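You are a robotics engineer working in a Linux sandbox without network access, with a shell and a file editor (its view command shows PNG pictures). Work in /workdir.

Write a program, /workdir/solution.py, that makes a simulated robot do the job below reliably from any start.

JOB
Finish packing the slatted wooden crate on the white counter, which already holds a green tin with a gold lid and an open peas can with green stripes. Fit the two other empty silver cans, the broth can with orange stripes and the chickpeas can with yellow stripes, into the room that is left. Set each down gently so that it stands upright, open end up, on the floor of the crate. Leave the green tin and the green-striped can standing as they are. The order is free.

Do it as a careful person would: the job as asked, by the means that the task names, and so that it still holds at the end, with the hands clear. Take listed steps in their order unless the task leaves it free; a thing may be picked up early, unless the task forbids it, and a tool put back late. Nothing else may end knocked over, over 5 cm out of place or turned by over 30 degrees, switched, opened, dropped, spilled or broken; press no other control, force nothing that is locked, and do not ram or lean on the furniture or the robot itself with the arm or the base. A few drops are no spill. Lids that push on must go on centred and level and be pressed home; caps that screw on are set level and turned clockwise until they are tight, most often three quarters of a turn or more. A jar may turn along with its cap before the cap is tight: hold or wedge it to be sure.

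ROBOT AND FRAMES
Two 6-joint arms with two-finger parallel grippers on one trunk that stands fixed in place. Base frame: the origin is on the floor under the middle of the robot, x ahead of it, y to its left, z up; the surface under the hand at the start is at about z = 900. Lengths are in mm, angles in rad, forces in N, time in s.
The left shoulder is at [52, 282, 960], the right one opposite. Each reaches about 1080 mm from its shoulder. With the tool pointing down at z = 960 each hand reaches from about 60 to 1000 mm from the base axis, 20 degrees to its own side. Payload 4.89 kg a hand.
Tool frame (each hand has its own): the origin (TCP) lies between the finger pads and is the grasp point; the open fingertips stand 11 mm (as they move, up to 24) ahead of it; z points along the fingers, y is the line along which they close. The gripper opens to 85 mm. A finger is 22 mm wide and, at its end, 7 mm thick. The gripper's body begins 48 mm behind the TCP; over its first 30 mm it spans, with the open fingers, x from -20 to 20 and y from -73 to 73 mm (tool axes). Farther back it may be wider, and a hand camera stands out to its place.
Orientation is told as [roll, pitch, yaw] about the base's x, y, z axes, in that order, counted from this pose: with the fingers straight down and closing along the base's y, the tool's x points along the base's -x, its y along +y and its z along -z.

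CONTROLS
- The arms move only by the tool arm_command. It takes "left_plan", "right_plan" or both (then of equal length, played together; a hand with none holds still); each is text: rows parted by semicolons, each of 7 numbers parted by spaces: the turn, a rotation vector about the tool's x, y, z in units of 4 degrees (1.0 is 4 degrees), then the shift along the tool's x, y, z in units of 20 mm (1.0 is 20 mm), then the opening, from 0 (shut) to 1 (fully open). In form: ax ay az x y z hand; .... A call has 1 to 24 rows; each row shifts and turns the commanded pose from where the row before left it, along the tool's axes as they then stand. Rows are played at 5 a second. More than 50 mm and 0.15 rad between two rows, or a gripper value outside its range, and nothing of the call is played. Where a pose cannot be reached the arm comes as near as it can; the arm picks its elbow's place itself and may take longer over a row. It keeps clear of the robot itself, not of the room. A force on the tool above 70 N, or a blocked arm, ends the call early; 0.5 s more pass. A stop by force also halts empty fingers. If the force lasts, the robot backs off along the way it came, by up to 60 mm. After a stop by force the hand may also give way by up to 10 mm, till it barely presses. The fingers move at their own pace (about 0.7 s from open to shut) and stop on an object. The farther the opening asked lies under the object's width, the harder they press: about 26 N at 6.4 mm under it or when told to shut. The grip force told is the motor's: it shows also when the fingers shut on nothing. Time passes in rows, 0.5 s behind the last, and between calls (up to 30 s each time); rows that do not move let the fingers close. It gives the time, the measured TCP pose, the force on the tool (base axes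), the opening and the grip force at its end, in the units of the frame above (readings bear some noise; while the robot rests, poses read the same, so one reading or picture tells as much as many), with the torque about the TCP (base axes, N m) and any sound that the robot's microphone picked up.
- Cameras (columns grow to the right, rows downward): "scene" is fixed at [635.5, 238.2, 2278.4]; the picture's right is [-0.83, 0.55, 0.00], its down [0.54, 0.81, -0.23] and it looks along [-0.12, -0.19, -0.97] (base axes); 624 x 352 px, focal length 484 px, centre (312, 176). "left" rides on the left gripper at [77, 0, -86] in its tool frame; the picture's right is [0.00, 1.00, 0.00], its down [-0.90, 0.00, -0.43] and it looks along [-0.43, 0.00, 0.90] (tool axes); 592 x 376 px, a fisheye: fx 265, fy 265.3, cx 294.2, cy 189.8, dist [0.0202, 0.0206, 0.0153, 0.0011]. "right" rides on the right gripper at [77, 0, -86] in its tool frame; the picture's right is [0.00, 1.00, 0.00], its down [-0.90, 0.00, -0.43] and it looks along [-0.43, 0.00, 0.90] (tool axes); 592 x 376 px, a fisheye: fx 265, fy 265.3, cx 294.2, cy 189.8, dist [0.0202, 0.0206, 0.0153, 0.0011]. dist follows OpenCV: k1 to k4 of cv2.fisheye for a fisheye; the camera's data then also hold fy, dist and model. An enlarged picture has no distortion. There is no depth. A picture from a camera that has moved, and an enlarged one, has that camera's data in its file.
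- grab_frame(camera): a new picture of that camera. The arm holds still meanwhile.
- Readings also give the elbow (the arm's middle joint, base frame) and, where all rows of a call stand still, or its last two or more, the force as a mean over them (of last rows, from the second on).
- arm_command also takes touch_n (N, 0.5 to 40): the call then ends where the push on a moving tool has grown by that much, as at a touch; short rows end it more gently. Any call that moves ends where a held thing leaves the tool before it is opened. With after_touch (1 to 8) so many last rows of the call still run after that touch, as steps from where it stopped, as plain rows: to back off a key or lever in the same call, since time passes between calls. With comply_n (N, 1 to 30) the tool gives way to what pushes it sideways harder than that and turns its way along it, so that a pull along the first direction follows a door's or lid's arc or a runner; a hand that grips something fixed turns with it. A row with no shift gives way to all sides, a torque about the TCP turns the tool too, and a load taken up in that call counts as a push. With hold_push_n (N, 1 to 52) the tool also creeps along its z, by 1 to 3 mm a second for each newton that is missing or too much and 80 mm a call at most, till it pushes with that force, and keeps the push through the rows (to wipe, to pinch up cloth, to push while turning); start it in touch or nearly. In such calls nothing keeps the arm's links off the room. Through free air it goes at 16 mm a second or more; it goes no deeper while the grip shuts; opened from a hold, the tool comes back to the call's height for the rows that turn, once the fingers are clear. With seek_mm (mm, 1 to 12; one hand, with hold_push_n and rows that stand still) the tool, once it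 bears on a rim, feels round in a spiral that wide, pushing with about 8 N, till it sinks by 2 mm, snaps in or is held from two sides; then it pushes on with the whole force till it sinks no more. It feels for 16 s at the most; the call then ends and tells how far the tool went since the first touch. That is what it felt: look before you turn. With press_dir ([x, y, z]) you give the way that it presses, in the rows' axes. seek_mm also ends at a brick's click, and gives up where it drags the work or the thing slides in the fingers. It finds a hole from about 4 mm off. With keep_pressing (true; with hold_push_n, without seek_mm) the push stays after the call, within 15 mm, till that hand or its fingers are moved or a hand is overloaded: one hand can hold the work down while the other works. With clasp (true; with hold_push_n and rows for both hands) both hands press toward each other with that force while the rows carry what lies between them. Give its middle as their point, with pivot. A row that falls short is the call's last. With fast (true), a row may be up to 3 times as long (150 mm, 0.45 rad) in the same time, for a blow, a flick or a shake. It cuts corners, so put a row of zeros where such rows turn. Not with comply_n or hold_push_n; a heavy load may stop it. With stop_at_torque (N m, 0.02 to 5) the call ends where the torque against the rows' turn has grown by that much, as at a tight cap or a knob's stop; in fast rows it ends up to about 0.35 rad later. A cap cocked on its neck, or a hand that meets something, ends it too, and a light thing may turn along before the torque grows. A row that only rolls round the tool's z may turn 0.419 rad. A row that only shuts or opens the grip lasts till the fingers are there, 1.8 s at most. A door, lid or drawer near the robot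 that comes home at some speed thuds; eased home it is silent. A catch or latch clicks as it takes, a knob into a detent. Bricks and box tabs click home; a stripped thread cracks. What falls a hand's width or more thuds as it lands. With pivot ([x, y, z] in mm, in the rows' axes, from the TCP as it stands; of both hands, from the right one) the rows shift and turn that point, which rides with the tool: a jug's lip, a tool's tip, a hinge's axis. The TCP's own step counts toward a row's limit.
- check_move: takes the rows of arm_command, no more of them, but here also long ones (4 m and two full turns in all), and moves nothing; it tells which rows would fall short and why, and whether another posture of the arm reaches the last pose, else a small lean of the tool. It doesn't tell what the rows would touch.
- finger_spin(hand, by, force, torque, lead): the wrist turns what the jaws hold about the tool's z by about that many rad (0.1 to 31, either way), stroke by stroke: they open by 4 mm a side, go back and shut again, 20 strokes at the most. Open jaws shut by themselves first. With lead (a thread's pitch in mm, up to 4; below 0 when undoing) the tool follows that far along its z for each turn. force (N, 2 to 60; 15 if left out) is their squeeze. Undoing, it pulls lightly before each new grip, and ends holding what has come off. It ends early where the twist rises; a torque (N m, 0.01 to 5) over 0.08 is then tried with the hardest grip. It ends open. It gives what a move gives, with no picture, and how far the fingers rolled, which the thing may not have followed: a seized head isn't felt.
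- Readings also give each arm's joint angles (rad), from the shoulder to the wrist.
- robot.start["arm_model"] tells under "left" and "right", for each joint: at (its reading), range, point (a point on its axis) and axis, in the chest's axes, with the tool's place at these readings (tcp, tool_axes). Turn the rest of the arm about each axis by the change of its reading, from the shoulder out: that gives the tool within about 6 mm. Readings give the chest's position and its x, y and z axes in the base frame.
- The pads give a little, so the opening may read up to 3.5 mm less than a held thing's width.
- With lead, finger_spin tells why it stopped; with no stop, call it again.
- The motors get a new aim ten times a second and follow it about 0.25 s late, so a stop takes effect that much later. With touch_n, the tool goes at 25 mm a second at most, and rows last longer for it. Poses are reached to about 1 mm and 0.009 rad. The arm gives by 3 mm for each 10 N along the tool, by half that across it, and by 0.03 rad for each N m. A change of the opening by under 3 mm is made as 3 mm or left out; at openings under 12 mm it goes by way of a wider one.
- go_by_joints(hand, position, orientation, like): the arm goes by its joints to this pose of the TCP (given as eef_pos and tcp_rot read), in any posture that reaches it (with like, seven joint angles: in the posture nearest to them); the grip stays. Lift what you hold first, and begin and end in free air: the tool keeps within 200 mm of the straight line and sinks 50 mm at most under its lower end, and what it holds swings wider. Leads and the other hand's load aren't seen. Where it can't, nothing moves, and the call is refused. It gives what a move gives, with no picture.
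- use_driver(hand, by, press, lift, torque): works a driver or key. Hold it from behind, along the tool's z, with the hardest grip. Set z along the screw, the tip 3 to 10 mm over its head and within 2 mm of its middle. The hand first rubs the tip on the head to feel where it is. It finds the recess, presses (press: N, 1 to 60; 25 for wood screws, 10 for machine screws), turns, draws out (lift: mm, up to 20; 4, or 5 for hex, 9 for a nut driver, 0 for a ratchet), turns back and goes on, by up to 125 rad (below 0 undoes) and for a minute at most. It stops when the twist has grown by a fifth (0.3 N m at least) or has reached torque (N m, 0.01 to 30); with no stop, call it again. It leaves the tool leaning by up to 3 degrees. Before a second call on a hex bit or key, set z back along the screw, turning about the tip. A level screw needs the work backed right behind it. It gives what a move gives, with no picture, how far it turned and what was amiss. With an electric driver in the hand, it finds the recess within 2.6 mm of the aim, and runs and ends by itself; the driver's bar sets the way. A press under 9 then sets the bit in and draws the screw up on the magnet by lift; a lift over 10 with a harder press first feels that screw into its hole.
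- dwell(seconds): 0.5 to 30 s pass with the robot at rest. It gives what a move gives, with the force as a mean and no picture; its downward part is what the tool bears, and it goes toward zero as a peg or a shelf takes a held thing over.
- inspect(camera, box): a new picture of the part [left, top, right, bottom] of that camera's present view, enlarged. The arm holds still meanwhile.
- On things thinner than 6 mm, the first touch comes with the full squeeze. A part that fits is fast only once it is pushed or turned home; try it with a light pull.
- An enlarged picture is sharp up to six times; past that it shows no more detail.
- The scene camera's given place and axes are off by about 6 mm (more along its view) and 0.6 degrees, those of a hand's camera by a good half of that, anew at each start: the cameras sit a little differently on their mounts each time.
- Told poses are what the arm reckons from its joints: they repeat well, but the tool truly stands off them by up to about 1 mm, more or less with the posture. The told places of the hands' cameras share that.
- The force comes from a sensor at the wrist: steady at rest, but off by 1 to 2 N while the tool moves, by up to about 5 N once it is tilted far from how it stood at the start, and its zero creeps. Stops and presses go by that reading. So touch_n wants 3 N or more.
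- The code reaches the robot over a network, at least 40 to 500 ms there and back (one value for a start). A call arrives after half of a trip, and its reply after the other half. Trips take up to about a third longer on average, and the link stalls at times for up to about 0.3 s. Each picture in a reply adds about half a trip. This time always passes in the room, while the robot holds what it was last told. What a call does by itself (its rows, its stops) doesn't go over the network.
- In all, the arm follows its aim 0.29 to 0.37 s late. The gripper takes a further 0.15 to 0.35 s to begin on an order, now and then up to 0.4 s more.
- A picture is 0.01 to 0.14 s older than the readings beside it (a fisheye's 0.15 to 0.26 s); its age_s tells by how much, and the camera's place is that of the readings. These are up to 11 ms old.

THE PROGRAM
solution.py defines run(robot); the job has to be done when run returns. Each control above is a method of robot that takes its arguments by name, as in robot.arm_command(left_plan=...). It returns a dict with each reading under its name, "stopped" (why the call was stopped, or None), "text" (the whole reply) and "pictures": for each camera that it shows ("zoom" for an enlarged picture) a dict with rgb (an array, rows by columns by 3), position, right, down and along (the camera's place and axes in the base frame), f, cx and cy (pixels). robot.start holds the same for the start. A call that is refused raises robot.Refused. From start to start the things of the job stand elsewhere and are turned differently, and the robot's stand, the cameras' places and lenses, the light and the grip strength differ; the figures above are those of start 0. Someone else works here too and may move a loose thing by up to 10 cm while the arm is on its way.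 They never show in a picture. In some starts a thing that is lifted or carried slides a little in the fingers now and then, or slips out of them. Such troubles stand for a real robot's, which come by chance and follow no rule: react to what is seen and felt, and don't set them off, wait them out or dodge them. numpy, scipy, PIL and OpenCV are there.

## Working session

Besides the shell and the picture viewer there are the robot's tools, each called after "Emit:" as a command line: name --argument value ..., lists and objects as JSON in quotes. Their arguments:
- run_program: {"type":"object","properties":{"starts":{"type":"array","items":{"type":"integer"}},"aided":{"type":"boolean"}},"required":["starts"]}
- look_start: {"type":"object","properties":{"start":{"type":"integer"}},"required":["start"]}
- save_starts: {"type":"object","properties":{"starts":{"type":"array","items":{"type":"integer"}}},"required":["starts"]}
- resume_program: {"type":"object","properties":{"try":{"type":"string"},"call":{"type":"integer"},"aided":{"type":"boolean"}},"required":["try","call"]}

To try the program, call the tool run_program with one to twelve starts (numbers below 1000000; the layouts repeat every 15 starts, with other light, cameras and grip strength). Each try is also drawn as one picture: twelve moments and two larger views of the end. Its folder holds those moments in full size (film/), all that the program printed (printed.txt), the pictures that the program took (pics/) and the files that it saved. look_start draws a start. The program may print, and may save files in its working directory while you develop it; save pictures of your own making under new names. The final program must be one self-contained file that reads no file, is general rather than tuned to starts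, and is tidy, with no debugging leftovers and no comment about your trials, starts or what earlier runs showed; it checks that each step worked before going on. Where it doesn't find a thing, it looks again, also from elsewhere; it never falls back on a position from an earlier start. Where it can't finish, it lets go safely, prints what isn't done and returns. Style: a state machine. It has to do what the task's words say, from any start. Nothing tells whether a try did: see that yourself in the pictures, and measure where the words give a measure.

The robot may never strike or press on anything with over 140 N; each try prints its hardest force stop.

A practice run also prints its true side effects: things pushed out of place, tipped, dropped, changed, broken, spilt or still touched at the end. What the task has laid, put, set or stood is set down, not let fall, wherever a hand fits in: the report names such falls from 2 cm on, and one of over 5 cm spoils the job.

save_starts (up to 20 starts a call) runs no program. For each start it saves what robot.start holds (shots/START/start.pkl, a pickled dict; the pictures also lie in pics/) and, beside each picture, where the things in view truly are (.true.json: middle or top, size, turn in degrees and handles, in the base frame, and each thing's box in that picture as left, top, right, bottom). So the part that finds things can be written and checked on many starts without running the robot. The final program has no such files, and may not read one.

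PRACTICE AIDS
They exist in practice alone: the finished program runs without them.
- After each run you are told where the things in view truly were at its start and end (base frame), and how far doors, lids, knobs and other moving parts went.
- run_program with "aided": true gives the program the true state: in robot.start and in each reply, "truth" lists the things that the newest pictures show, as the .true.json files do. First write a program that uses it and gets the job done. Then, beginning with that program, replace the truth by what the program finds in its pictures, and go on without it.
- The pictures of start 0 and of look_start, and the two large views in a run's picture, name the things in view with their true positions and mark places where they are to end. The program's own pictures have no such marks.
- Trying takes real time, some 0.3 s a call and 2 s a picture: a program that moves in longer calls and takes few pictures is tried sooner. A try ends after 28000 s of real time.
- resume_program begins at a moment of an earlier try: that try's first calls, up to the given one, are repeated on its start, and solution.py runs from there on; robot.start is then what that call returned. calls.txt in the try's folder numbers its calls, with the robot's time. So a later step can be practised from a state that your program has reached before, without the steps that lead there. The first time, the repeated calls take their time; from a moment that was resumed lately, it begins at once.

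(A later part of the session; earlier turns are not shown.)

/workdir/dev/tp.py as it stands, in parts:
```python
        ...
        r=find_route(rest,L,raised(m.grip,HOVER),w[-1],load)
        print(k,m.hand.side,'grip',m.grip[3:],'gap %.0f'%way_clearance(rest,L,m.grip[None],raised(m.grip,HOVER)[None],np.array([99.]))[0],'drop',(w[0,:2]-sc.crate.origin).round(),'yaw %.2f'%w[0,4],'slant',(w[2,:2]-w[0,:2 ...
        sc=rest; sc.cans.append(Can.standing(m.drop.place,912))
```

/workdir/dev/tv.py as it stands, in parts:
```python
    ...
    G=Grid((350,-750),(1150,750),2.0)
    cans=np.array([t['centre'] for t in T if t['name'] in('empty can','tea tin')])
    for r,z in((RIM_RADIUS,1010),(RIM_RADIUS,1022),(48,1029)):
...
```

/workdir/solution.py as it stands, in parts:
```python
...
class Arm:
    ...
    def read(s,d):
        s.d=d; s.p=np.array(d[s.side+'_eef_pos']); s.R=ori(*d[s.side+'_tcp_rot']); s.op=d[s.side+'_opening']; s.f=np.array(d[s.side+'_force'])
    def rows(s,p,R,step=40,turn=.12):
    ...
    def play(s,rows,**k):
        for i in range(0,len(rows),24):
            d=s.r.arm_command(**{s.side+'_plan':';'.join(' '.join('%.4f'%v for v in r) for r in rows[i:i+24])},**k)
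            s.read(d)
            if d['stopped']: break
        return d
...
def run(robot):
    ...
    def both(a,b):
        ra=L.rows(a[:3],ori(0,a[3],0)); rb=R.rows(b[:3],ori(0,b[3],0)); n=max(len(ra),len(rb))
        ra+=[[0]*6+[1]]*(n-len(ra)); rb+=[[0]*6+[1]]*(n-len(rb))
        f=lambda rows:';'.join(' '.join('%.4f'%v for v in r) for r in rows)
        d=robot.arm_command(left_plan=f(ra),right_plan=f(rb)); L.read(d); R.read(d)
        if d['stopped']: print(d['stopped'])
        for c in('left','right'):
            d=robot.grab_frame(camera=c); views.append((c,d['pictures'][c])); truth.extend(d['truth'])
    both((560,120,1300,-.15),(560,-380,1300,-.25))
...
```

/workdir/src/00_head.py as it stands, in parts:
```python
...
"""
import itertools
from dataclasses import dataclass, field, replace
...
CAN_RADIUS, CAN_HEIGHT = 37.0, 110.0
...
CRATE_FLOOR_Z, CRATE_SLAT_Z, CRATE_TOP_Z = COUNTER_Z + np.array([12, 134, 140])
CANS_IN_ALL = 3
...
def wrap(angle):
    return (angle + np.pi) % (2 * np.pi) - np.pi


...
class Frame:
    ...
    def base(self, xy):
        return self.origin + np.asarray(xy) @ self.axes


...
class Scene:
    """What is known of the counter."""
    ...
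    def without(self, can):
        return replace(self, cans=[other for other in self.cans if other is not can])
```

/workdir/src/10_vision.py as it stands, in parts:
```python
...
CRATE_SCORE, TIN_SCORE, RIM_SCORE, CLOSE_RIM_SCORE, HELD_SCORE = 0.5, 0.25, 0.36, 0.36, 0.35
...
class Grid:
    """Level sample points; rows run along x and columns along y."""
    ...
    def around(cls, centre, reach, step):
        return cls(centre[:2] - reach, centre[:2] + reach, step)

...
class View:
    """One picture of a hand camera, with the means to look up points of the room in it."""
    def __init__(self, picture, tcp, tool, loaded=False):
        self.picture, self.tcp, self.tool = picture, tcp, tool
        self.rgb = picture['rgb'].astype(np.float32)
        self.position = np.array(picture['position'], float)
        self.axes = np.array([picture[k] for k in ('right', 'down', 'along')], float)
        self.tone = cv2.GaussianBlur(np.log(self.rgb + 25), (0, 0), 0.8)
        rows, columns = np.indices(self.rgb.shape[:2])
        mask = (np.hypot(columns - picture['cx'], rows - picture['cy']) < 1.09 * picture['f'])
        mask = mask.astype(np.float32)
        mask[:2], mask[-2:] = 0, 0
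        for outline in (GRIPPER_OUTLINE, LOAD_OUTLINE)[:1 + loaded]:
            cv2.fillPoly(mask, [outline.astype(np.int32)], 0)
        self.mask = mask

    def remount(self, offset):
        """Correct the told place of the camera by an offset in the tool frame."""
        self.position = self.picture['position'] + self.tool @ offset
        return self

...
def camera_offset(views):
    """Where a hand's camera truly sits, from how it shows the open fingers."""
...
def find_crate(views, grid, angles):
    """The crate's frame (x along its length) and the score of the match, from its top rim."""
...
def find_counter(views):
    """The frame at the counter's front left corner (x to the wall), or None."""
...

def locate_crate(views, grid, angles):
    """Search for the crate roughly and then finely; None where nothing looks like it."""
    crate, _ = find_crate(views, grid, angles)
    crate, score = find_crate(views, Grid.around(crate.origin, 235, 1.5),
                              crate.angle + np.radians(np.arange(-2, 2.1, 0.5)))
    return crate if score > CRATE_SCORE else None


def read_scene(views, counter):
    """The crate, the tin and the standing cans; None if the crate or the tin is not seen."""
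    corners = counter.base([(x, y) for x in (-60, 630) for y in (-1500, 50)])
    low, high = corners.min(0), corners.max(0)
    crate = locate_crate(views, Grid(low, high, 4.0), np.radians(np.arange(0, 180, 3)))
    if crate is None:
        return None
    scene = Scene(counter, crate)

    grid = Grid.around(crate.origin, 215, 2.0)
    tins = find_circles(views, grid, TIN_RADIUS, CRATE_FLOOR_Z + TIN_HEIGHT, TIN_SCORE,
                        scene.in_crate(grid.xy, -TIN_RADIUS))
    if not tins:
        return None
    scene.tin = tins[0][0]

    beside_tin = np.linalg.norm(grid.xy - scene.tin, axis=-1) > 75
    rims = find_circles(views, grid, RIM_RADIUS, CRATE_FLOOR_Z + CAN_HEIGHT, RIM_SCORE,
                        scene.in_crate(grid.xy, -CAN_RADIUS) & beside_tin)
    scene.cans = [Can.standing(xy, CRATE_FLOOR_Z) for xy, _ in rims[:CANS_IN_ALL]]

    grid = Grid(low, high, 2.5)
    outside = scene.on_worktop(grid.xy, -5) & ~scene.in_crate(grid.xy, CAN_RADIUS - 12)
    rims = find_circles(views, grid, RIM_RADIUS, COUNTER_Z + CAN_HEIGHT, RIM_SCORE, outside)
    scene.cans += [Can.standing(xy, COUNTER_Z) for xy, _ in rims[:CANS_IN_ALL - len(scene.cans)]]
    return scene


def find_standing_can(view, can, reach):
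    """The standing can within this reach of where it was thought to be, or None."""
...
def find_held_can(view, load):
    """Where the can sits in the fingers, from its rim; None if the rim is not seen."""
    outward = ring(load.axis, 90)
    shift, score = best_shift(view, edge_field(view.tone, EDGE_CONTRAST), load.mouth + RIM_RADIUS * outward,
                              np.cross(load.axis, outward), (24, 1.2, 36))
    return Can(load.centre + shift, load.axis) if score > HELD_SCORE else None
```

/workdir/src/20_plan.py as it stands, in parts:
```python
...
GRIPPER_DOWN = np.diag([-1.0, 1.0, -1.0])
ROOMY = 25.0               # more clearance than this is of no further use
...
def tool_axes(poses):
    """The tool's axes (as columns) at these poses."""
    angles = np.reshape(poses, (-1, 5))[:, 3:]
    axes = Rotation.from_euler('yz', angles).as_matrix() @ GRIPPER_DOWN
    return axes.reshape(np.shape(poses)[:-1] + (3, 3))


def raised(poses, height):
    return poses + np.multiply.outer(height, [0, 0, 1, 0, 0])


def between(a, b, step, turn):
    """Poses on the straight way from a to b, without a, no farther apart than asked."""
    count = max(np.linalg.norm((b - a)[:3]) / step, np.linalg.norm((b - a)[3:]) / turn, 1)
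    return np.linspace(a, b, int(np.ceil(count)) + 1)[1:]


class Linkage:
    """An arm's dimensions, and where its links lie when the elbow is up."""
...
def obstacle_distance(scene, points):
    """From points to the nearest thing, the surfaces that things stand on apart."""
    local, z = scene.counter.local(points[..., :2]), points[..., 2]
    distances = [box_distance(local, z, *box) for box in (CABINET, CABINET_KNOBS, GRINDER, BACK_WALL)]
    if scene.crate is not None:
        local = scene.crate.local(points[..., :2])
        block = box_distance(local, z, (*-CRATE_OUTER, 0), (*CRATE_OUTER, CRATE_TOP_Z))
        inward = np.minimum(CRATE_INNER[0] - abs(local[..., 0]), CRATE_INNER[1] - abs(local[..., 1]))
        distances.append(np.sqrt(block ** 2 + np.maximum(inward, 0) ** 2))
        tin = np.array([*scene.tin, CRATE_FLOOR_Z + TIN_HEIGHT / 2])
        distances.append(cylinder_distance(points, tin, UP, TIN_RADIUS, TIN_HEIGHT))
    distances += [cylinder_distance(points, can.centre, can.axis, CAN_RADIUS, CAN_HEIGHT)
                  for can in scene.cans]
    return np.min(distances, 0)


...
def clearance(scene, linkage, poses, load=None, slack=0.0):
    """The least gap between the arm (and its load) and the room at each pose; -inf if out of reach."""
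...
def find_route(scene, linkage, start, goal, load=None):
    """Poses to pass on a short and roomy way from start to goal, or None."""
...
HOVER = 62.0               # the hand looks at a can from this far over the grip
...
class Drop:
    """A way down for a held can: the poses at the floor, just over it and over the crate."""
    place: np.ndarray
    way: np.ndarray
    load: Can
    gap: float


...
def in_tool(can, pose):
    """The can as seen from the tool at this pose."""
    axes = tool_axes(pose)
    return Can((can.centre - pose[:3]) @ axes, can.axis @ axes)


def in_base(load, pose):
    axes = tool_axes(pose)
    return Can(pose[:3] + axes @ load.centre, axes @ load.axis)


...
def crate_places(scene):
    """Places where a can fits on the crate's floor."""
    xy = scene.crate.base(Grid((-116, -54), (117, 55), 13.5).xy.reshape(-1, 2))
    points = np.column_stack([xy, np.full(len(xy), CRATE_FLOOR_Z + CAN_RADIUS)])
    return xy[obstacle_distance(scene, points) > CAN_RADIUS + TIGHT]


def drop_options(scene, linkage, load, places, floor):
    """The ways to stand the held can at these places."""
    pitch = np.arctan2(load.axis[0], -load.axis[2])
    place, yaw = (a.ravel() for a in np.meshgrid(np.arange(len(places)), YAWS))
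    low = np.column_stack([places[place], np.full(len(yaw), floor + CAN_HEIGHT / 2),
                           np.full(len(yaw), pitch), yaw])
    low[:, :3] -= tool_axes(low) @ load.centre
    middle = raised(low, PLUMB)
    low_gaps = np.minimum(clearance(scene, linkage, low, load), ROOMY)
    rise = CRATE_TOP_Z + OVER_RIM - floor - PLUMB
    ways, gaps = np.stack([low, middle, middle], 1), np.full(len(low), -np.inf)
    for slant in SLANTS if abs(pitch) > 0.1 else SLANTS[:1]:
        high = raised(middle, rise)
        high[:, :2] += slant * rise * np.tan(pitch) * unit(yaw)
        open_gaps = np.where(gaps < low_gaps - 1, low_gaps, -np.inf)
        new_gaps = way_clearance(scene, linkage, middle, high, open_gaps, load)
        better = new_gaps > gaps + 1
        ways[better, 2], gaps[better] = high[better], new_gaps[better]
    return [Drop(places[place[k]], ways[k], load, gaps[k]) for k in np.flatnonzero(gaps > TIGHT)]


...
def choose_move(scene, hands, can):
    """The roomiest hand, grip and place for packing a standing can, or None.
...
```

```bash
cd /workdir; cat > src/30_robot.py <<'E'


# ---------------------------------------------------------------------------------------------
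# The hands
# ---------------------------------------------------------------------------------------------

ROWS_PER_CALL = 20
FREE_STEP, CARRY_STEP, FEEL_STEP, CREEP_STEP = 40.0, 22.0, 5.0, 1.0   # mm a row
TURN_STEP = 0.13
TOUCH_FORCE = 4.0
HELD_OPENING = (66.0, 78.0)


class Hand:
    """One arm with its gripper and its camera."""

    def __init__(self, robot, side):
        self.robot, self.side = robot, side
        self.sign = 1 if side == 'left' else -1
        self.linkage = Linkage(robot.start['arm_model'][side], robot.start['chest position'])
        self.camera_offset = np.zeros(3)
        self.shut = False
        self.load = None
        self.read(robot.start, 0.0)

    def read(self, reply, near_yaw):
        position, angles = (reply[f'{self.side}_{key}'] for key in ('eef_pos', 'tcp_rot'))
        self.axes = Rotation.from_euler('xyz', angles).as_matrix() @ GRIPPER_DOWN
        self.pose = np.array([*position, angles[1], near_yaw + wrap(angles[2] - near_yaw)])
        self.opening = reply[f'{self.side}_opening']

    def play(self, rows, near_yaw, **options):
        """Play rows of turns and shifts; True if nothing stopped them."""
        plan = '; '.join(' '.join(f'{value:.4f}' for value in (*row, not self.shut)) for row in rows)
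        reply = self.robot.arm_command(**{f'{self.side}_plan': plan}, **options)
        self.read(reply, near_yaw)
        return not reply['stopped']

    def go(self, goal, step, **options):
        """Go straight to a pose; True if the hand got there without a stop."""
        way = between(self.pose, goal, step, TURN_STEP * min(step / CARRY_STEP, 1) ** 0.5)
        for poses in np.array_split(way, -(-len(way) // ROWS_PER_CALL)):
            axes = np.concatenate([[self.axes], tool_axes(poses)])
            turns = Rotation.from_matrix(axes[:-1].transpose(0, 2, 1) @ axes[1:]).as_rotvec()
            shifts = np.einsum('ni,nij->nj', np.diff([self.pose[:3], *poses[:, :3]], axis=0), axes[:-1])
            if not self.play(np.hstack([turns / np.radians(4), shifts / 20]), poses[-1, 4], **options):
                return False
        return self.is_at(goal)

    def feel(self, goal, step=FEEL_STEP):
        """Go slowly, and stop at a touch."""
        return self.go(goal, step, touch_n=TOUCH_FORCE)

    def is_at(self, pose):
        return np.all(abs(self.pose - pose) < (4, 4, 4, 0.03, 0.03))

    def travel(self, scene, goal):
        """Go round things to a pose; after a stop, go back to the last clear one."""
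        route = find_route(scene, self.linkage, self.pose, goal, self.load)
        for pose in () if route is None else route:
            clear = self.pose
            if not self.go(pose, CARRY_STEP if self.load else FREE_STEP):
                if self.holds or not self.shut:
                    self.go(clear, CARRY_STEP / 2)
                return False
        return route is not None

    def grip(self, shut):
        self.shut, self.load = shut, None
        self.play(np.zeros((1, 6)), self.pose[4])

    @property
    def holds(self):
        return self.shut and HELD_OPENING[0] < self.opening < HELD_OPENING[1]

    def look(self):
        picture = self.robot.grab_frame(camera=self.side)['pictures'][self.side]
        return View(picture, self.pose[:3], self.axes, self.shut).remount(self.camera_offset)

    def station(self, x, y, z, pitch):
        """A pose on this hand's own side."""
        return np.array([x, self.sign * y, z, pitch, 0.0])

    @property
    def park(self):
        return self.station(420, 470, 1300, -0.2)


# ---------------------------------------------------------------------------------------------
# The job
# ---------------------------------------------------------------------------------------------

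# Where a hand looks at the counter from, as (x, y to its own side, z, pitch): a set for each try.
LOOKOUTS = (((560, 380, 1300, -0.25), (560, 120, 1300, -0.15)),
            ((600, 480, 1220, -0.3), (580, 240, 1230, -0.1)),
            ((520, 300, 1200, -0.45), (600, 20, 1260, -0.35)))
MOST_SETBACKS = 12


class State(enum.Enum):
    ORIENT = enum.auto()
    SURVEY = enum.auto()
    PLAN = enum.auto()
    APPROACH = enum.auto()
    GRASP = enum.auto()
    CARRY = enum.auto()
    SET_DOWN = enum.auto()
    RELEASE = enum.auto()
    GIVE_UP = enum.auto()
    DONE = enum.auto()


class Job:
    """The state machine. Each state is the method of its name, and returns the next state."""

    def __init__(self, robot):
        self.robot = robot
        self.hands = [Hand(robot, 'left'), Hand(robot, 'right')]
        self.scene = None      # without the can that is being moved, once it is gripped
        self.move = None
        self.drop = None
        self.looks = 0         # looks in a row that did not find everything
        self.setbacks = 0

    def run(self):
        state = State.ORIENT
        while state is not State.DONE:
            state = getattr(self, state.name.lower())()

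    def setback(self, trouble, state):
        print(trouble)
        self.setbacks += 1
        return state if self.setbacks < MOST_SETBACKS else State.GIVE_UP

    def look_again(self, trouble, state):
        self.looks += 1
        return self.setback(trouble, state if self.looks <= len(LOOKOUTS) else State.GIVE_UP)

    def lookouts(self, hand):
        return [hand.station(*place) for place in LOOKOUTS[self.looks % len(LOOKOUTS)]]

    def crate_lookout(self, hand):
        """The most upright pose from which the hand can look into the crate."""
        poses = np.array([(*self.scene.crate.origin + (190 * pitch, 70 * hand.sign), 1190, pitch, 0)
                          for pitch in np.arange(0, -0.7, -0.1)])
        gaps = clearance(self.scene, hand.linkage, poses, hand.load)
        return poses[np.argmax(np.minimum(gaps, ROOMY - 5))]

    def tour(self, hand, stations):
        """Pictures from those of the stations that the hand gets to, and from where it parks."""
        return [hand.look() for pose in [*stations, hand.park] if hand.travel(self.scene, pose)]

    def orient(self):
        """Measure the cameras' mounts, and find the counter's corner and the crate."""
        views = []
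        for hand in self.hands:
            hand.go(hand.park, FREE_STEP)
        for hand in self.hands:
            own = []
            for pose in [*self.lookouts(hand), hand.park]:
                hand.go(pose, FREE_STEP)
                own.append(hand.look())
            hand.camera_offset = camera_offset(own)
            views += [view.remount(hand.camera_offset) for view in own]
        counter = find_counter(views)
        crate = counter and locate_crate(views, counter)
        if not crate:
            return self.look_again('The counter or the crate is not seen.', State.ORIENT)
        self.scene, self.looks = Scene(counter, crate), 0
        return State.SURVEY

    def survey(self):
        """Find the crate, the tin and all three cans."""
        views = []
        for hand in sorted(self.hands, key=lambda hand: hand.is_at(hand.park)):
            stations = self.lookouts(hand)[:2 if self.looks else 1]
            views += self.tour(hand, [self.crate_lookout(hand), *stations[::-1]])
        scene = read_scene(views, self.scene.counter)
        self.scene = scene or self.scene
        if not scene or len(scene.cans) < CANS_IN_ALL:
            return self.look_again('Not everything is seen.', State.SURVEY)
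        self.looks = 0
        return State.PLAN

    def plan(self):
        """Choose the next can, the hand and the place in the crate."""
        if not self.scene.loose:
            print('Both cans stand in the crate.')
            return State.DONE
        for can in self.scene.loose:
            self.move = choose_move(self.scene, self.hands, can)
            if self.move:
                return State.APPROACH
        return self.look_again('No safe way to pack a can is found.', State.SURVEY)

    def follow_can(self):
        """Look for the can under the hand and aim at it; gives how far off it was, or None."""
        move = self.move
        can = find_standing_can(move.hand.look(), move.can, 125)
        if can is None or any(np.linalg.norm(can.centre - other.centre) < CAN_RADIUS
                              for other in self.scene.without(move.can).cans):
            return None
        shift = can.centre - move.can.centre
        move.can.centre, move.grip = can.centre, move.grip + (*shift, 0, 0)
        return np.linalg.norm(shift)

    def approach(self):
        """Bring the open hand over the can, and see that the can is still there."""
        hand = self.move.hand
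        for other in self.hands:
            if other is not hand and not other.is_at(other.park):
                other.travel(self.scene, other.park)
        if not hand.travel(self.scene, raised(self.move.grip, HOVER)):
            return self.setback('The hand did not get to the can.', State.SURVEY)
        shift = self.follow_can()
        if shift is None:
            return self.setback('The can is no longer there.', State.SURVEY)
        if shift > 15:
            return self.setback('The can has been moved.', State.PLAN)
        return State.GRASP

    def grasp(self):
        """Lower the fingers round the can, shut them and lift it."""
        hand, grip = self.move.hand, self.move.grip
        hover = raised(grip, HOVER)
        lowered = hand.go(hover, FEEL_STEP) and hand.feel(grip)
        shift = self.follow_can() if lowered else None
        if shift is not None and shift < 5:
            hand.grip(True)
            if hand.holds and hand.feel(hover) and hand.holds:
                hand.load = in_tool(self.move.can, grip)
                self.scene, self.drop = self.scene.without(self.move.can), self.move.drop
                return State.CARRY
            if hand.holds:
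                hand.feel(grip)
            hand.grip(False)
        hand.feel(hover)
        return self.setback('The can was not taken.', State.SURVEY)

    def check_load(self):
        """See where the can sits in the fingers now; gives the picture and how far it has slid."""
        hand = self.move.hand
        view = hand.look()
        load = find_held_can(view, hand.load) or hand.load
        slide, hand.load = np.linalg.norm(load.centre - hand.load.centre), load
        return view, slide

    def carry(self):
        """Take the can over its place in the crate."""
        hand = self.move.hand
        for _ in range(4):
            view, slide = self.check_load()
            if hand.is_at(self.drop.way[-1]) and slide < 4:
                return State.SET_DOWN
            self.drop = choose_drop(self.scene, hand, self.drop) or self.drop
            arrived = hand.travel(self.scene, self.drop.way[-1])
            if not hand.holds:
                return self.lost_can()
            if not arrived:
                return self.setback('The can did not get to the crate.', State.CARRY)
        return self.setback('The can keeps sliding.', State.SET_DOWN)

    def lost_can(self):
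        self.move.hand.grip(False)
        self.robot.dwell(seconds=3)
        return self.setback('The can has slipped out of the fingers.', State.SURVEY)

    def height_over_floor(self):
        hand = self.move.hand
        self.check_load()
        return in_base(hand.load, hand.pose).centre[2] - CAN_HEIGHT / 2 - self.drop.floor

    def set_down(self):
        """Lower the can until it touches, and see that what it touches is the floor."""
        hand = self.move.hand
        free = hand.feel(self.drop.way[1])
        for _ in range(4):
            if not hand.holds:
                return self.setback('The can has slipped out of the fingers.', State.RELEASE)
            height = self.height_over_floor()
            if not free:
                break
            free = (height < 6 or hand.feel(raised(hand.pose, 5 - height))) and \
                hand.feel(raised(hand.pose, -14), CREEP_STEP)
        if not free and height < 6:
            return State.RELEASE
        self.withdraw()
        return self.setback('The can met something on its way down.', State.CARRY)

    def withdraw(self):
        """Go up along the way that the hand came down."""
        hand, (low, middle, high) = self.move.hand, self.drop.way
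        if hand.pose[2] < middle[2]:
            hand.feel(raised(hand.pose, middle[2] - hand.pose[2]))
        return hand.feel(high)

    def release(self):
        """Let go and draw the hand out."""
        self.move.hand.grip(False)
        if not self.withdraw():
            return self.setback('The hand touched something on its way up.', State.SURVEY)
        return State.SURVEY

    def give_up(self):
        print('Not done.')
        return State.DONE


def run(robot):
    Job(robot).run()
E
python - <<'E'
s=open('/workdir/src/10_vision.py').read()
old=s[s.index('def locate_crate'):s.index('    grid = Grid.around(crate.origin, 215, 2.0)')]
new='''def counter_grid(counter, step):
    corners = counter.base([(x, y) for x in (-60, 630) for y in (-1500, 50)])
    return Grid(corners.min(0), corners.max(0), step)


def locate_crate(views, counter):
    """Search for the crate roughly and then finely; None where nothing looks like it."""
    crate, _ = find_crate(views, counter_grid(counter, 4.0), np.radians(np.arange(0, 180, 3)))
    crate, score = find_crate(views, Grid.around(crate.origin, 235, 1.5),
                              crate.angle + np.radians(np.arange(-2, 2.1, 0.5)))
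    return crate if score > CRATE_SCORE else None


def read_scene(views, counter):
    """The crate, the tin and the standing cans; None if the crate or the tin is not seen."""
    crate = locate_crate(views, counter)
    if crate is None:
        return None
    scene = Scene(counter, crate)

'''
s=s.replace(old,new).replace("grid = Grid(low, high, 2.5)","grid = counter_grid(counter, 2.5)")
open('/workdir/src/10_vision.py','w').write(s)
p=open('/workdir/src/20_plan.py').read()
p=p.replace('''        tin = np.array([*scene.tin''','''    if scene.tin is not None:
        tin = np.array([*scene.tin''')
p=p.replace('''    place: np.ndarray
    way: np.ndarray''','''    place: np.ndarray
    floor: float
    way: np.ndarray''').replace("Drop(places[place[k]], ways[k], load, gaps[k])","Drop(places[place[k]], floor, ways[k], load, gaps[k])")
p+='''

def choose_drop(scene, hand, planned):
    """The roomiest drop near the planned one for the can as it sits in the hand, or None."""
    for places in (planned.place[None], crate_places(scene)):
        drops = drop_options(scene, hand.linkage, hand.load, places, CRATE_FLOOR_Z)
        if drops:
            return max(drops, key=lambda drop: drop.gap - 0.1 * np.linalg.norm(drop.place - planned.place)
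                       - 6 * abs(drop.way[0, 4] - planned.way[0, 4]))
    return None
'''
open('/workdir/src/20_plan.py','w').write(p)
h=open('/workdir/src/00_head.py').read().replace('import itertools','import enum\nimport itertools'); open('/workdir/src/00_head.py','w').write(h)
E
cat > dev/debug.py <<'E'


# ---- development harness
import pickle as _pickle, time as _time
np.set_printoptions(precision=2, suppress=True, linewidth=200)
_LOG = open('log.txt', 'w')
_REC = []
_CTX = dict(state=None, truth=None, t=0, job=None)
def _log(*a): print(*a, file=_LOG, flush=True)
_print = print
def print(*a):
    _print('[%d]' % _CTX['t'], *a); _log('PRINT', *a)
def _cans(truth):
    return [(t['centre'], t['tilt']) for t in truth or [] if t['name'] == 'empty can']
class _Proxy:
    def __init__(s, r): s.r = r; s.start = r.start; s.Refused = r.Refused; s.n = 0
    def __getattr__(s, name):
        def call(**k):
            d = getattr(s.r, name)(**k); s.n += 1
            if 't' in d: _CTX['t'] = d['t']
            if name == 'grab_frame': _CTX['truth'] = d.get('truth')
            if name == 'arm_command':
                side = 'left' if 'left_plan' in k else 'right'
                _log('  #%d' % s.n, 't', d['t'], side, k[side + '_plan'].count(';') + 1, 'rows', k.get('touch_n', ''), d[side + '_eef_pos'], d[side + '_tcp_rot'], 'op', d[side + '_opening'], 'f', d[side + '_force'], d['stopped'] or '', d.get('sound', ''))
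                if d['stopped'] or 'sound' in d['text'] or 'heard' in d['text']: _log('     TEXT', d['text'][:300].replace('\n', ' '))
            return d
        return call
_look = Hand.look
def _look2(self):
    v = _look(self)
    _REC.append(dict(side=self.side, state=_CTX['state'], pic=v.picture, tcp=v.tcp, tool=v.tool, shut=self.shut, truth=_CTX['truth'], off=self.camera_offset, step=_CTX['step']))
    _log('  look', len(_REC) - 1, self.side, _cans(_CTX['truth']), 'cam in tool', (v.picture['position'] - v.tcp) @ v.tool)
    return v
Hand.look = _look2
def _wrap(name):
    f = getattr(Job, name)
    def g(self):
        _CTX['state'] = name; _CTX['step'] = _CTX.get('step', 0) + 1; _log(name.upper()); t = _time.process_time(); r = f(self)
        sc = self.scene
        if name in ('orient', 'survey') and sc: _log('  scene', sc.counter, sc.crate, sc.tin, [(c.centre, c.axis) for c in sc.cans], [h.camera_offset for h in self.hands])
        if name == 'plan' and self.move and r is State.APPROACH:
            m = self.move; _log('  move', m.hand.side, m.grip, 'gap %.0f' % m.gap, 'drop', m.drop.place, m.drop.way.tolist() and m.drop.way[[0, 2]].ravel())
        if name in ('carry', 'set_down'): _log('  load', self.move.hand.load, self.drop.place, self.drop.gap)
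        _log('  cpu %.1f' % (_time.process_time() - t))
        return r
    setattr(Job, name, g)
for _s in State:
    if _s is not State.DONE: _wrap(_s.name.lower())
_run = run
def run(robot):
    try: _run(_Proxy(robot))
    finally: _pickle.dump(_REC, open('rec.pkl', 'wb'))
E
cat > build.sh <<'E'
#!/bin/bash
cd /workdir; cat src/*.py > solution.py; [ "$1" = dev ] && cat dev/debug.py >> solution.py; python -c "import ast;ast.parse(open('solution.py').read())"; wc -l solution.py
E
chmod +x build.sh; ./build.sh dev
```

```text
1138 solution.py
```

Emit:
run_program --starts '[0,14]' --aided true

```text
start 0: the program crashed; ended at 0 s after 0 calls; force stops 0; side effects: none; picture: runs/008_start0/film.png
truly, at the start (base frame, mm): empty can middle [668.0, -305.0, 955.0], turned -47.0 degrees; crate top [660.0, 41.0, 912.0], turned -90.0 degrees; empty can middle [546.0, 343.0, 955.0], turned 47.0 degrees; empty can middle [610.0, 161.0, 967.0], turned -90.0 degrees; tea tin middle [705.0, 156.0, 969.0], turned -90.0 degrees; tin lid middle [705.0, 156.0, 1024.0], turned -90.0 degrees; slatted crate middle [660.0, 41.0, 970.0], turned -90.0 degrees
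truly, at the end (base frame, mm): empty can middle [668.0, -305.0, 955.0], turned -47.0 degrees; crate top [660.0, 41.0, 912.0], turned -90.0 degrees; empty can middle [546.0, 343.0, 955.0], turned 47.0 degrees; empty can middle [610.0, 161.0, 967.0], turned -90.0 degrees; tea tin middle [705.0, 156.0, 969.0], turned -90.0 degrees; tin lid middle [705.0, 156.0, 1024.0], turned -90.0 degrees; slatted crate middle [660.0, 41.0, 970.0], turned -90.0 degrees
Traceback (most recent call last):
  File "solution.py", line 1137, in run
    try: _run(_Proxy(robot))
         ~~~~^^^^^^^^^^^^^^^
  File "solution.py", line 1086, in run
    Job(robot).run()
    ~~~~~~~~~~~~~~^^
  File "solution.py", line 904, in run
    state = getattr(self, state.name.lower())()
  File "solution.py", line 1124, in g
    _CTX['state'] = name; _CTX['step'] = _CTX.get('step', 0) + 1; _log(name.upper()); t = _time.process_time(); r = f(self)
                                                                  ~~~~^^^^^^^^^^^^^^
  File "solution.py", line 1095, in _log
    def _log(*a): print(*a, file=_LOG, flush=True)
                  ~~~~~^^^^^^^^^^^^^^^^^^^^^^^^^^^
TypeError: print() got an unexpected keyword argument 'file'

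start 14: the program crashed; ended at 0 s after 0 calls; force stops 0; side effects: none; picture: runs/008_start14/film.png
truly, at the start (base frame, mm): empty can middle [698.0, -249.0, 955.0], turned 145.0 degrees; crate top [876.0, 0.0, 912.0], turned -90.0 degrees; empty can middle [757.0, 278.0, 955.0], turned -103.0 degrees; empty can middle [826.0, 120.0, 967.0], turned -90.0 degrees; tea tin middle [921.0, 115.0, 969.0], turned -90.0 degrees; tin lid middle [921.0, 115.0, 1024.0], turned -90.0 degrees; slatted crate middle [876.0, 0.0, 970.0], turned -90.0 degrees
truly, at the end (base frame, mm): empty can middle [698.0, -249.0, 955.0], turned 145.0 degrees; crate top [876.0, 0.0, 912.0], turned -90.0 degrees; empty can middle [757.0, 278.0, 955.0], turned -103.0 degrees; empty can middle [826.0, 120.0, 967.0], turned -90.0 degrees; tea tin middle [921.0, 115.0, 969.0], turned -90.0 degrees; tin lid middle [921.0, 115.0, 1024.0], turned -90.0 degrees; slatted crate middle [876.0, 0.0, 970.0], turned -90.0 degrees
Traceback (most recent call last):
  File "solution.py", line 1137, in run
    try: _run(_Proxy(robot))
         ~~~~^^^^^^^^^^^^^^^
  File "solution.py", line 1086, in run
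    Job(robot).run()
    ~~~~~~~~~~~~~~^^
  File "solution.py", line 904, in run
    state = getattr(self, state.name.lower())()
  File "solution.py", line 1124, in g
    _CTX['state'] = name; _CTX['step'] = _CTX.get('step', 0) + 1; _log(name.upper()); t = _time.process_time(); r = f(self)
                                                                  ~~~~^^^^^^^^^^^^^^
  File "solution.py", line 1095, in _log
    def _log(*a): print(*a, file=_LOG, flush=True)
                  ~~~~~^^^^^^^^^^^^^^^^^^^^^^^^^^^
TypeError: print() got an unexpected keyword argument 'file'
```

```bash
cd /workdir; sed -i 's/^def _log(\*a): print(/import builtins\ndef _log(*a): builtins.print(/; s/^_print = print/_print = builtins.print/' dev/debug.py; ./build.sh dev
```

```text
1139 solution.py
```

Emit:
run_program --starts '[0,14]' --aided true

```text
start 0: the program ran to its end; ended at 405 s after 230 calls; force stops 0; side effects: none; picture: runs/009_start0/film.png
truly, at the start (base frame, mm): empty can middle [668.0, -305.0, 955.0], turned -47.0 degrees; crate top [660.0, 41.0, 912.0], turned -90.0 degrees; empty can middle [546.0, 343.0, 955.0], turned 47.0 degrees; empty can middle [610.0, 161.0, 967.0], turned -90.0 degrees; tea tin middle [705.0, 156.0, 969.0], turned -90.0 degrees; tin lid middle [705.0, 156.0, 1024.0], turned -90.0 degrees; slatted crate middle [660.0, 41.0, 970.0], turned -90.0 degrees
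truly, at the end (base frame, mm): empty can middle [668.0, -305.0, 955.0], turned -47.0 degrees; crate top [660.0, 41.0, 912.0], turned -90.0 degrees; empty can middle [546.0, 343.0, 955.0], turned 47.0 degrees; empty can middle [610.0, 161.0, 967.0], turned -90.0 degrees; tea tin middle [705.0, 156.0, 969.0], turned -90.0 degrees; tin lid middle [705.0, 156.0, 1024.0], turned -90.0 degrees; tea drawer middle [673.0, 315.0, 754.0], slid to 0.0 (shut 0.0, open 400.0); slatted crate middle [660.0, 41.0, 970.0], turned -90.0 degrees; dosing cup middle [800.0, 545.0, 939.0], turned -90.0 degrees; grinder switch middle [870.0, 484.0, 954.0], turned to -28.0 degrees (shut -28.0, open 28.0); coffee grinder middle [830.0, 545.0, 988.0], turned -90.0 degrees
truly, parts that move: cutlery top drawer slides from 0 (shut) to 400 (open) mm: 0 at the start, 0 to 0 on the way, 0 at the end; tea drawer slides from 0 (shut) to 400 (open) mm: 0 at the start, 0 to 0 on the way, 0 at the end; grinder switch turns from -28 (shut) to 28 (open) degrees: -28 at the start, -28 to -28 on the way, -28 at the end
[58] The can was not taken.
[93] The can was not taken.
[122] The can was not taken.
[152] The can was not taken.
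[184] The can was not taken.
[215] The can was not taken.
[247] The can was not taken.
[279] The can was not taken.
[310] The can was not taken.
[340] The can was not taken.
[369] The can was not taken.
[404] The can was not taken.
[404] Not done.

start 14: the program ran to its end; ended at 267 s after 148 calls; force stops 0; side effects: none; picture: runs/009_start14/film.png
truly, at the start (base frame, mm): empty can middle [698.0, -249.0, 955.0], turned 145.0 degrees; crate top [876.0, 0.0, 912.0], turned -90.0 degrees; empty can middle [757.0, 278.0, 955.0], turned -103.0 degrees; empty can middle [826.0, 120.0, 967.0], turned -90.0 degrees; tea tin middle [921.0, 115.0, 969.0], turned -90.0 degrees; tin lid middle [921.0, 115.0, 1024.0], turned -90.0 degrees; slatted crate middle [876.0, 0.0, 970.0], turned -90.0 degrees
truly, at the end (base frame, mm): empty can middle [913.0, -87.0, 967.0], turned 146.0 degrees; crate top [876.0, 0.0, 912.0], turned -90.0 degrees; empty can middle [847.0, -10.0, 967.0], turned -178.0 degrees; empty can middle [826.0, 120.0, 967.0], turned -90.0 degrees; tea tin middle [921.0, 115.0, 969.0], turned -90.0 degrees
truly, parts that move: left cafe curtain slides from 0 (shut) to 300 (open) mm: 0 at the start, 0 to 0 on the way, 0 at the end; cutlery top drawer slides from 0 (shut) to 400 (open) mm: 0 at the start, 0 to 0 on the way, 0 at the end; grinder switch turns from -28 (shut) to 28 (open) degrees: -28 at the start, -28 to -28 on the way, -28 at the end; tea drawer slides from 0 (shut) to 400 (open) mm: 0 at the start, 0 to 0 on the way, 0 at the end
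[185] Not everything is seen.
[213] Not everything is seen.
[239] Not everything is seen.
[267] Not everything is seen.
[267] Not done.
```

```bash
cd /workdir; head -60 runs/009_start0/log.txt | cut -c1-230
```

```text
ORIENT
  #1 t 2.1 left 7 rows  [419.8, 469.8, 1300.2] [0.0, -0.201, 0.003] op 85.2 f [0.2, -0.2, 0.1]  
  #2 t 4.6 right 9 rows  [418.9, -469.8, 1300.1] [0.002, -0.201, 0.002] op 85.2 f [0.1, 0.9, 0.5]  
  #3 t 7.1 left 5 rows  [559.4, 380.8, 1299.7] [-0.002, -0.251, 0.001] op 85.2 f [-0.3, 0.1, 0.1]  
  look 0 left [([668.0, -305.0, 955.0], 0), ([546.0, 343.0, 955.0], 0), ([610.0, 161.0, 967.0], 0)] cam in tool [ 77.46   0.13 -85.21]
  #5 t 9.6 left 7 rows  [558.9, 119.1, 1299.6] [0.003, -0.15, 0.0] op 85.2 f [0.0, 0.0, -0.1]  
  look 1 left [([668.0, -305.0, 955.0], 0), ([546.0, 343.0, 955.0], 0), ([610.0, 161.0, 967.0], 0)] cam in tool [ 77.45   0.36 -85.13]
  #7 t 12.6 left 10 rows  [421.9, 471.3, 1299.9] [-0.002, -0.196, -0.004] op 85.2 f [-0.1, -0.8, 0.0]  
  look 2 left [([668.0, -305.0, 955.0], 0), ([546.0, 343.0, 955.0], 0), ([610.0, 161.0, 967.0], 0)] cam in tool [ 77.45  -0.44 -84.91]
  #9 t 15.5 right 5 rows  [560.8, -379.7, 1299.5] [-0.007, -0.243, 0.0] op 85.2 f [-0.2, 0.4, 0.2]  
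  look 3 right [([668.0, -305.0, 955.0], 0), ([546.0, 343.0, 955.0], 0), ([610.0, 161.0, 967.0], 0)] cam in tool [ 77.     0.   -85.44]
  #11 t 17.8 right 7 rows  [559.9, -120.2, 1301.0] [0.0, -0.159, -0.003] op 85.2 f [-0.3, 0.1, -0.3]  
  look 4 right [([668.0, -305.0, 955.0], 0), ([546.0, 343.0, 955.0], 0), ([610.0, 161.0, 967.0], 0)] cam in tool [ 76.43   0.53 -85.48]
  #13 t 20.7 right 10 rows  [421.9, -470.9, 1299.0] [0.008, -0.192, 0.004] op 85.2 f [0.4, 0.8, 0.1]  
  look 5 right [([668.0, -305.0, 955.0], 0), ([546.0, 343.0, 955.0], 0), ([610.0, 161.0, 967.0], 0)] cam in tool [ 76.85   0.35 -85.74]
  scene Frame(origin=array([456., 638.]), angle=np.float64(0.0)) Frame(origin=array([658.,  41.]), angle=np.float64(1.5707963267948966)) None [] [array([ 2.7,  3. , -4.5]), array([ 0.3, -1.8,  1.2])]
  cpu 5.3
SURVEY
  #15 t 28.0 left 12 rows  [658.4, 110.5, 1190.1] [0.0, -0.002, 0.004] op 85.2 f [0.1, 0.1, 0.3]  
  look 6 left [([668.0, -305.0, 955.0], 0), ([546.0, 343.0, 955.0], 0), ([610.0, 161.0, 967.0], 0)] cam in tool [ 76.83  -0.49 -84.25]
  #17 t 31.3 left 8 rows  [562.4, 379.7, 1299.9] [0.002, -0.253, -0.003] op 85.2 f [-0.3, -0.6, 0.6]  
  look 7 left [([668.0, -305.0, 955.0], 0), ([546.0, 343.0, 955.0], 0), ([610.0, 161.0, 967.0], 0)] cam in tool [ 77.35  -0.32 -84.76]
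  #19 t 33.2 left 5 rows  [419.6, 469.5, 1300.3] [-0.003, -0.201, 0.0] op 85.2 f [0.4, 0.0, 0.2]  
  look 8 left [([668.0, -305.0, 955.0], 0), ([546.0, 343.0, 955.0], 0), ([610.0, 161.0, 967.0], 0)] cam in tool [ 77.37  -0.86 -85.57]
  #21 t 36.6 right 13 rows  [659.2, -30.1, 1189.5] [-0.005, -0.003, -0.005] op 85.2 f [-0.2, 0.0, -0.2]  
  look 9 right [([668.0, -305.0, 955.0], 0), ([546.0, 343.0, 955.0], 0), ([610.0, 161.0, 967.0], 0)] cam in tool [ 76.35   0.29 -84.93]
  #23 t 39.5 right 10 rows  [560.9, -380.7, 1299.4] [0.004, -0.251, 0.002] op 85.2 f [0.3, 1.3, -0.4]  
  look 10 right [([668.0, -305.0, 955.0], 0), ([546.0, 343.0, 955.0], 0), ([610.0, 161.0, 967.0], 0)] cam in tool [ 77.02   0.53 -85.72]
  #25 t 41.4 right 5 rows  [419.8, -469.6, 1299.9] [0.0, -0.206, -0.005] op 85.2 f [0.1, 0.6, -0.2]  
  look 11 right [([668.0, -305.0, 955.0], 0), ([546.0, 343.0, 955.0], 0), ([610.0, 161.0, 967.0], 0)] cam in tool [ 76.91   0.74 -86.15]
  scene Frame(origin=array([456., 638.]), angle=np.float64(0.0)) Frame(origin=array([658.,  40.]), angle=np.float64(1.5707963267948966)) [701. 155.] [(array([609., 161., 967.]), array([0., 0., 1.])), (array([ 666. , -304.5,  955. 
  cpu 4.2
PLAN
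  move right [ 666.   -304.5   978.      0.      1.05] gap 25 drop [658.   45.5] [ 658.     45.5   990.      0.      1.05  658.     45.5  1150.      0.      1.05]
  cpu 2.4
APPROACH
  #27 t 50.9 right 10 rows  [663.9, -303.6, 1038.4] [0.002, 0.012, 1.054] op 85.2 f [-0.3, 0.1, -0.3]  
  look 12 right [([668.0, -305.0, 955.0], 0), ([546.0, 343.0, 955.0], 0), ([610.0, 161.0, 967.0], 0)] cam in tool [ 76.75   0.04 -84.89]
  cpu 0.3
GRASP
  #29 t 52.0 right 1 rows  [667.1, -306.0, 1040.1] [0.0, -0.007, 1.044] op 85.2 f [0.0, 0.5, -0.4]  
  #30 t 55.3 right 13 rows 4.0 [667.5, -305.9, 977.8] [0.0, 0.001, 1.044] op 85.2 f [-0.2, -0.2, 0.2]  
  look 13 right [([668.0, -305.0, 955.0], 0), ([546.0, 343.0, 955.0], 0), ([610.0, 161.0, 967.0], 0)] cam in tool [ 76.77   0.17 -85.52]
  #32 t 58.8 right 13 rows 4.0 [667.3, -306.0, 1039.5] [0.0, 0.001, 1.044] op 85.2 f [-0.1, -0.1, -0.7]  
PRINT The can was not taken.
  cpu 0.1
SURVEY
  #33 t 61.3 right 9 rows  [657.0, -30.8, 1189.7] [-0.005, 0.0, 0.005] op 85.2 f [0.2, -0.2, -0.7]  
  look 14 right [([668.0, -305.0, 955.0], 0), ([546.0, 343.0, 955.0], 0), ([610.0, 161.0, 967.0], 0)] cam in tool [ 77.09   0.86 -86.01]
  #35 t 64.4 right 10 rows  [559.5, -380.3, 1298.7] [0.005, -0.25, -0.002] op 85.2 f [0.4, 1.3, 0.2]  
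  look 15 right [([668.0, -305.0, 955.0], 0), ([546.0, 343.0, 955.0], 0), ([610.0, 161.0, 967.0], 0)] cam in tool [ 77.13   0.34 -85.95]
  #37 t 66.3 right 5 rows  [420.2, -469.8, 1299.3] [0.007, -0.202, 0.002] op 85.2 f [0.3, 1.0, 0.0]  
  look 16 right [([668.0, -305.0, 955.0], 0), ([546.0, 343.0, 955.0], 0), ([610.0, 161.0, 967.0], 0)] cam in tool [ 76.78   0.39 -86.15]
  #39 t 70.4 left 12 rows  [656.6, 110.3, 1189.6] [0.002, 0.001, 0.004] op 85.2 f [0.1, -0.3, -0.2]  
  look 17 left [([668.0, -305.0, 955.0], 0), ([546.0, 343.0, 955.0], 0), ([610.0, 161.0, 967.0], 0)] cam in tool [ 77.19  -0.12 -84.72]
  #41 t 73.7 left 8 rows  [562.6, 380.3, 1299.5] [0.002, -0.243, -0.009] op 85.2 f [-0.1, -0.2, 0.2]  
  look 18 left [([668.0, -305.0, 955.0], 0), ([546.0, 343.0, 955.0], 0), ([610.0, 161.0, 967.0], 0)] cam in tool [ 77.49  -0.09 -85.15]
  #43 t 76.5 left 5 rows  [418.5, 469.3, 1299.2] [-0.005, -0.206, 0.007] op 85.2 f [0.3, -0.8, 0.2]  
  look 19 left [([668.0, -305.0, 955.0], 0), ([546.0, 343.0, 955.0], 0), ([610.0, 161.0, 967.0], 0)] cam in tool [ 77.34  -0.07 -85.02]
  scene Frame(origin=array([456., 638.]), angle=np.float64(0.0)) Frame(origin=array([658.,  41.]), angle=np.float64(1.5707963267948966)) [701. 156.] [(array([607., 162., 967.]), array([0., 0., 1.])), (array([543.5, 343. , 955. ]),
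```

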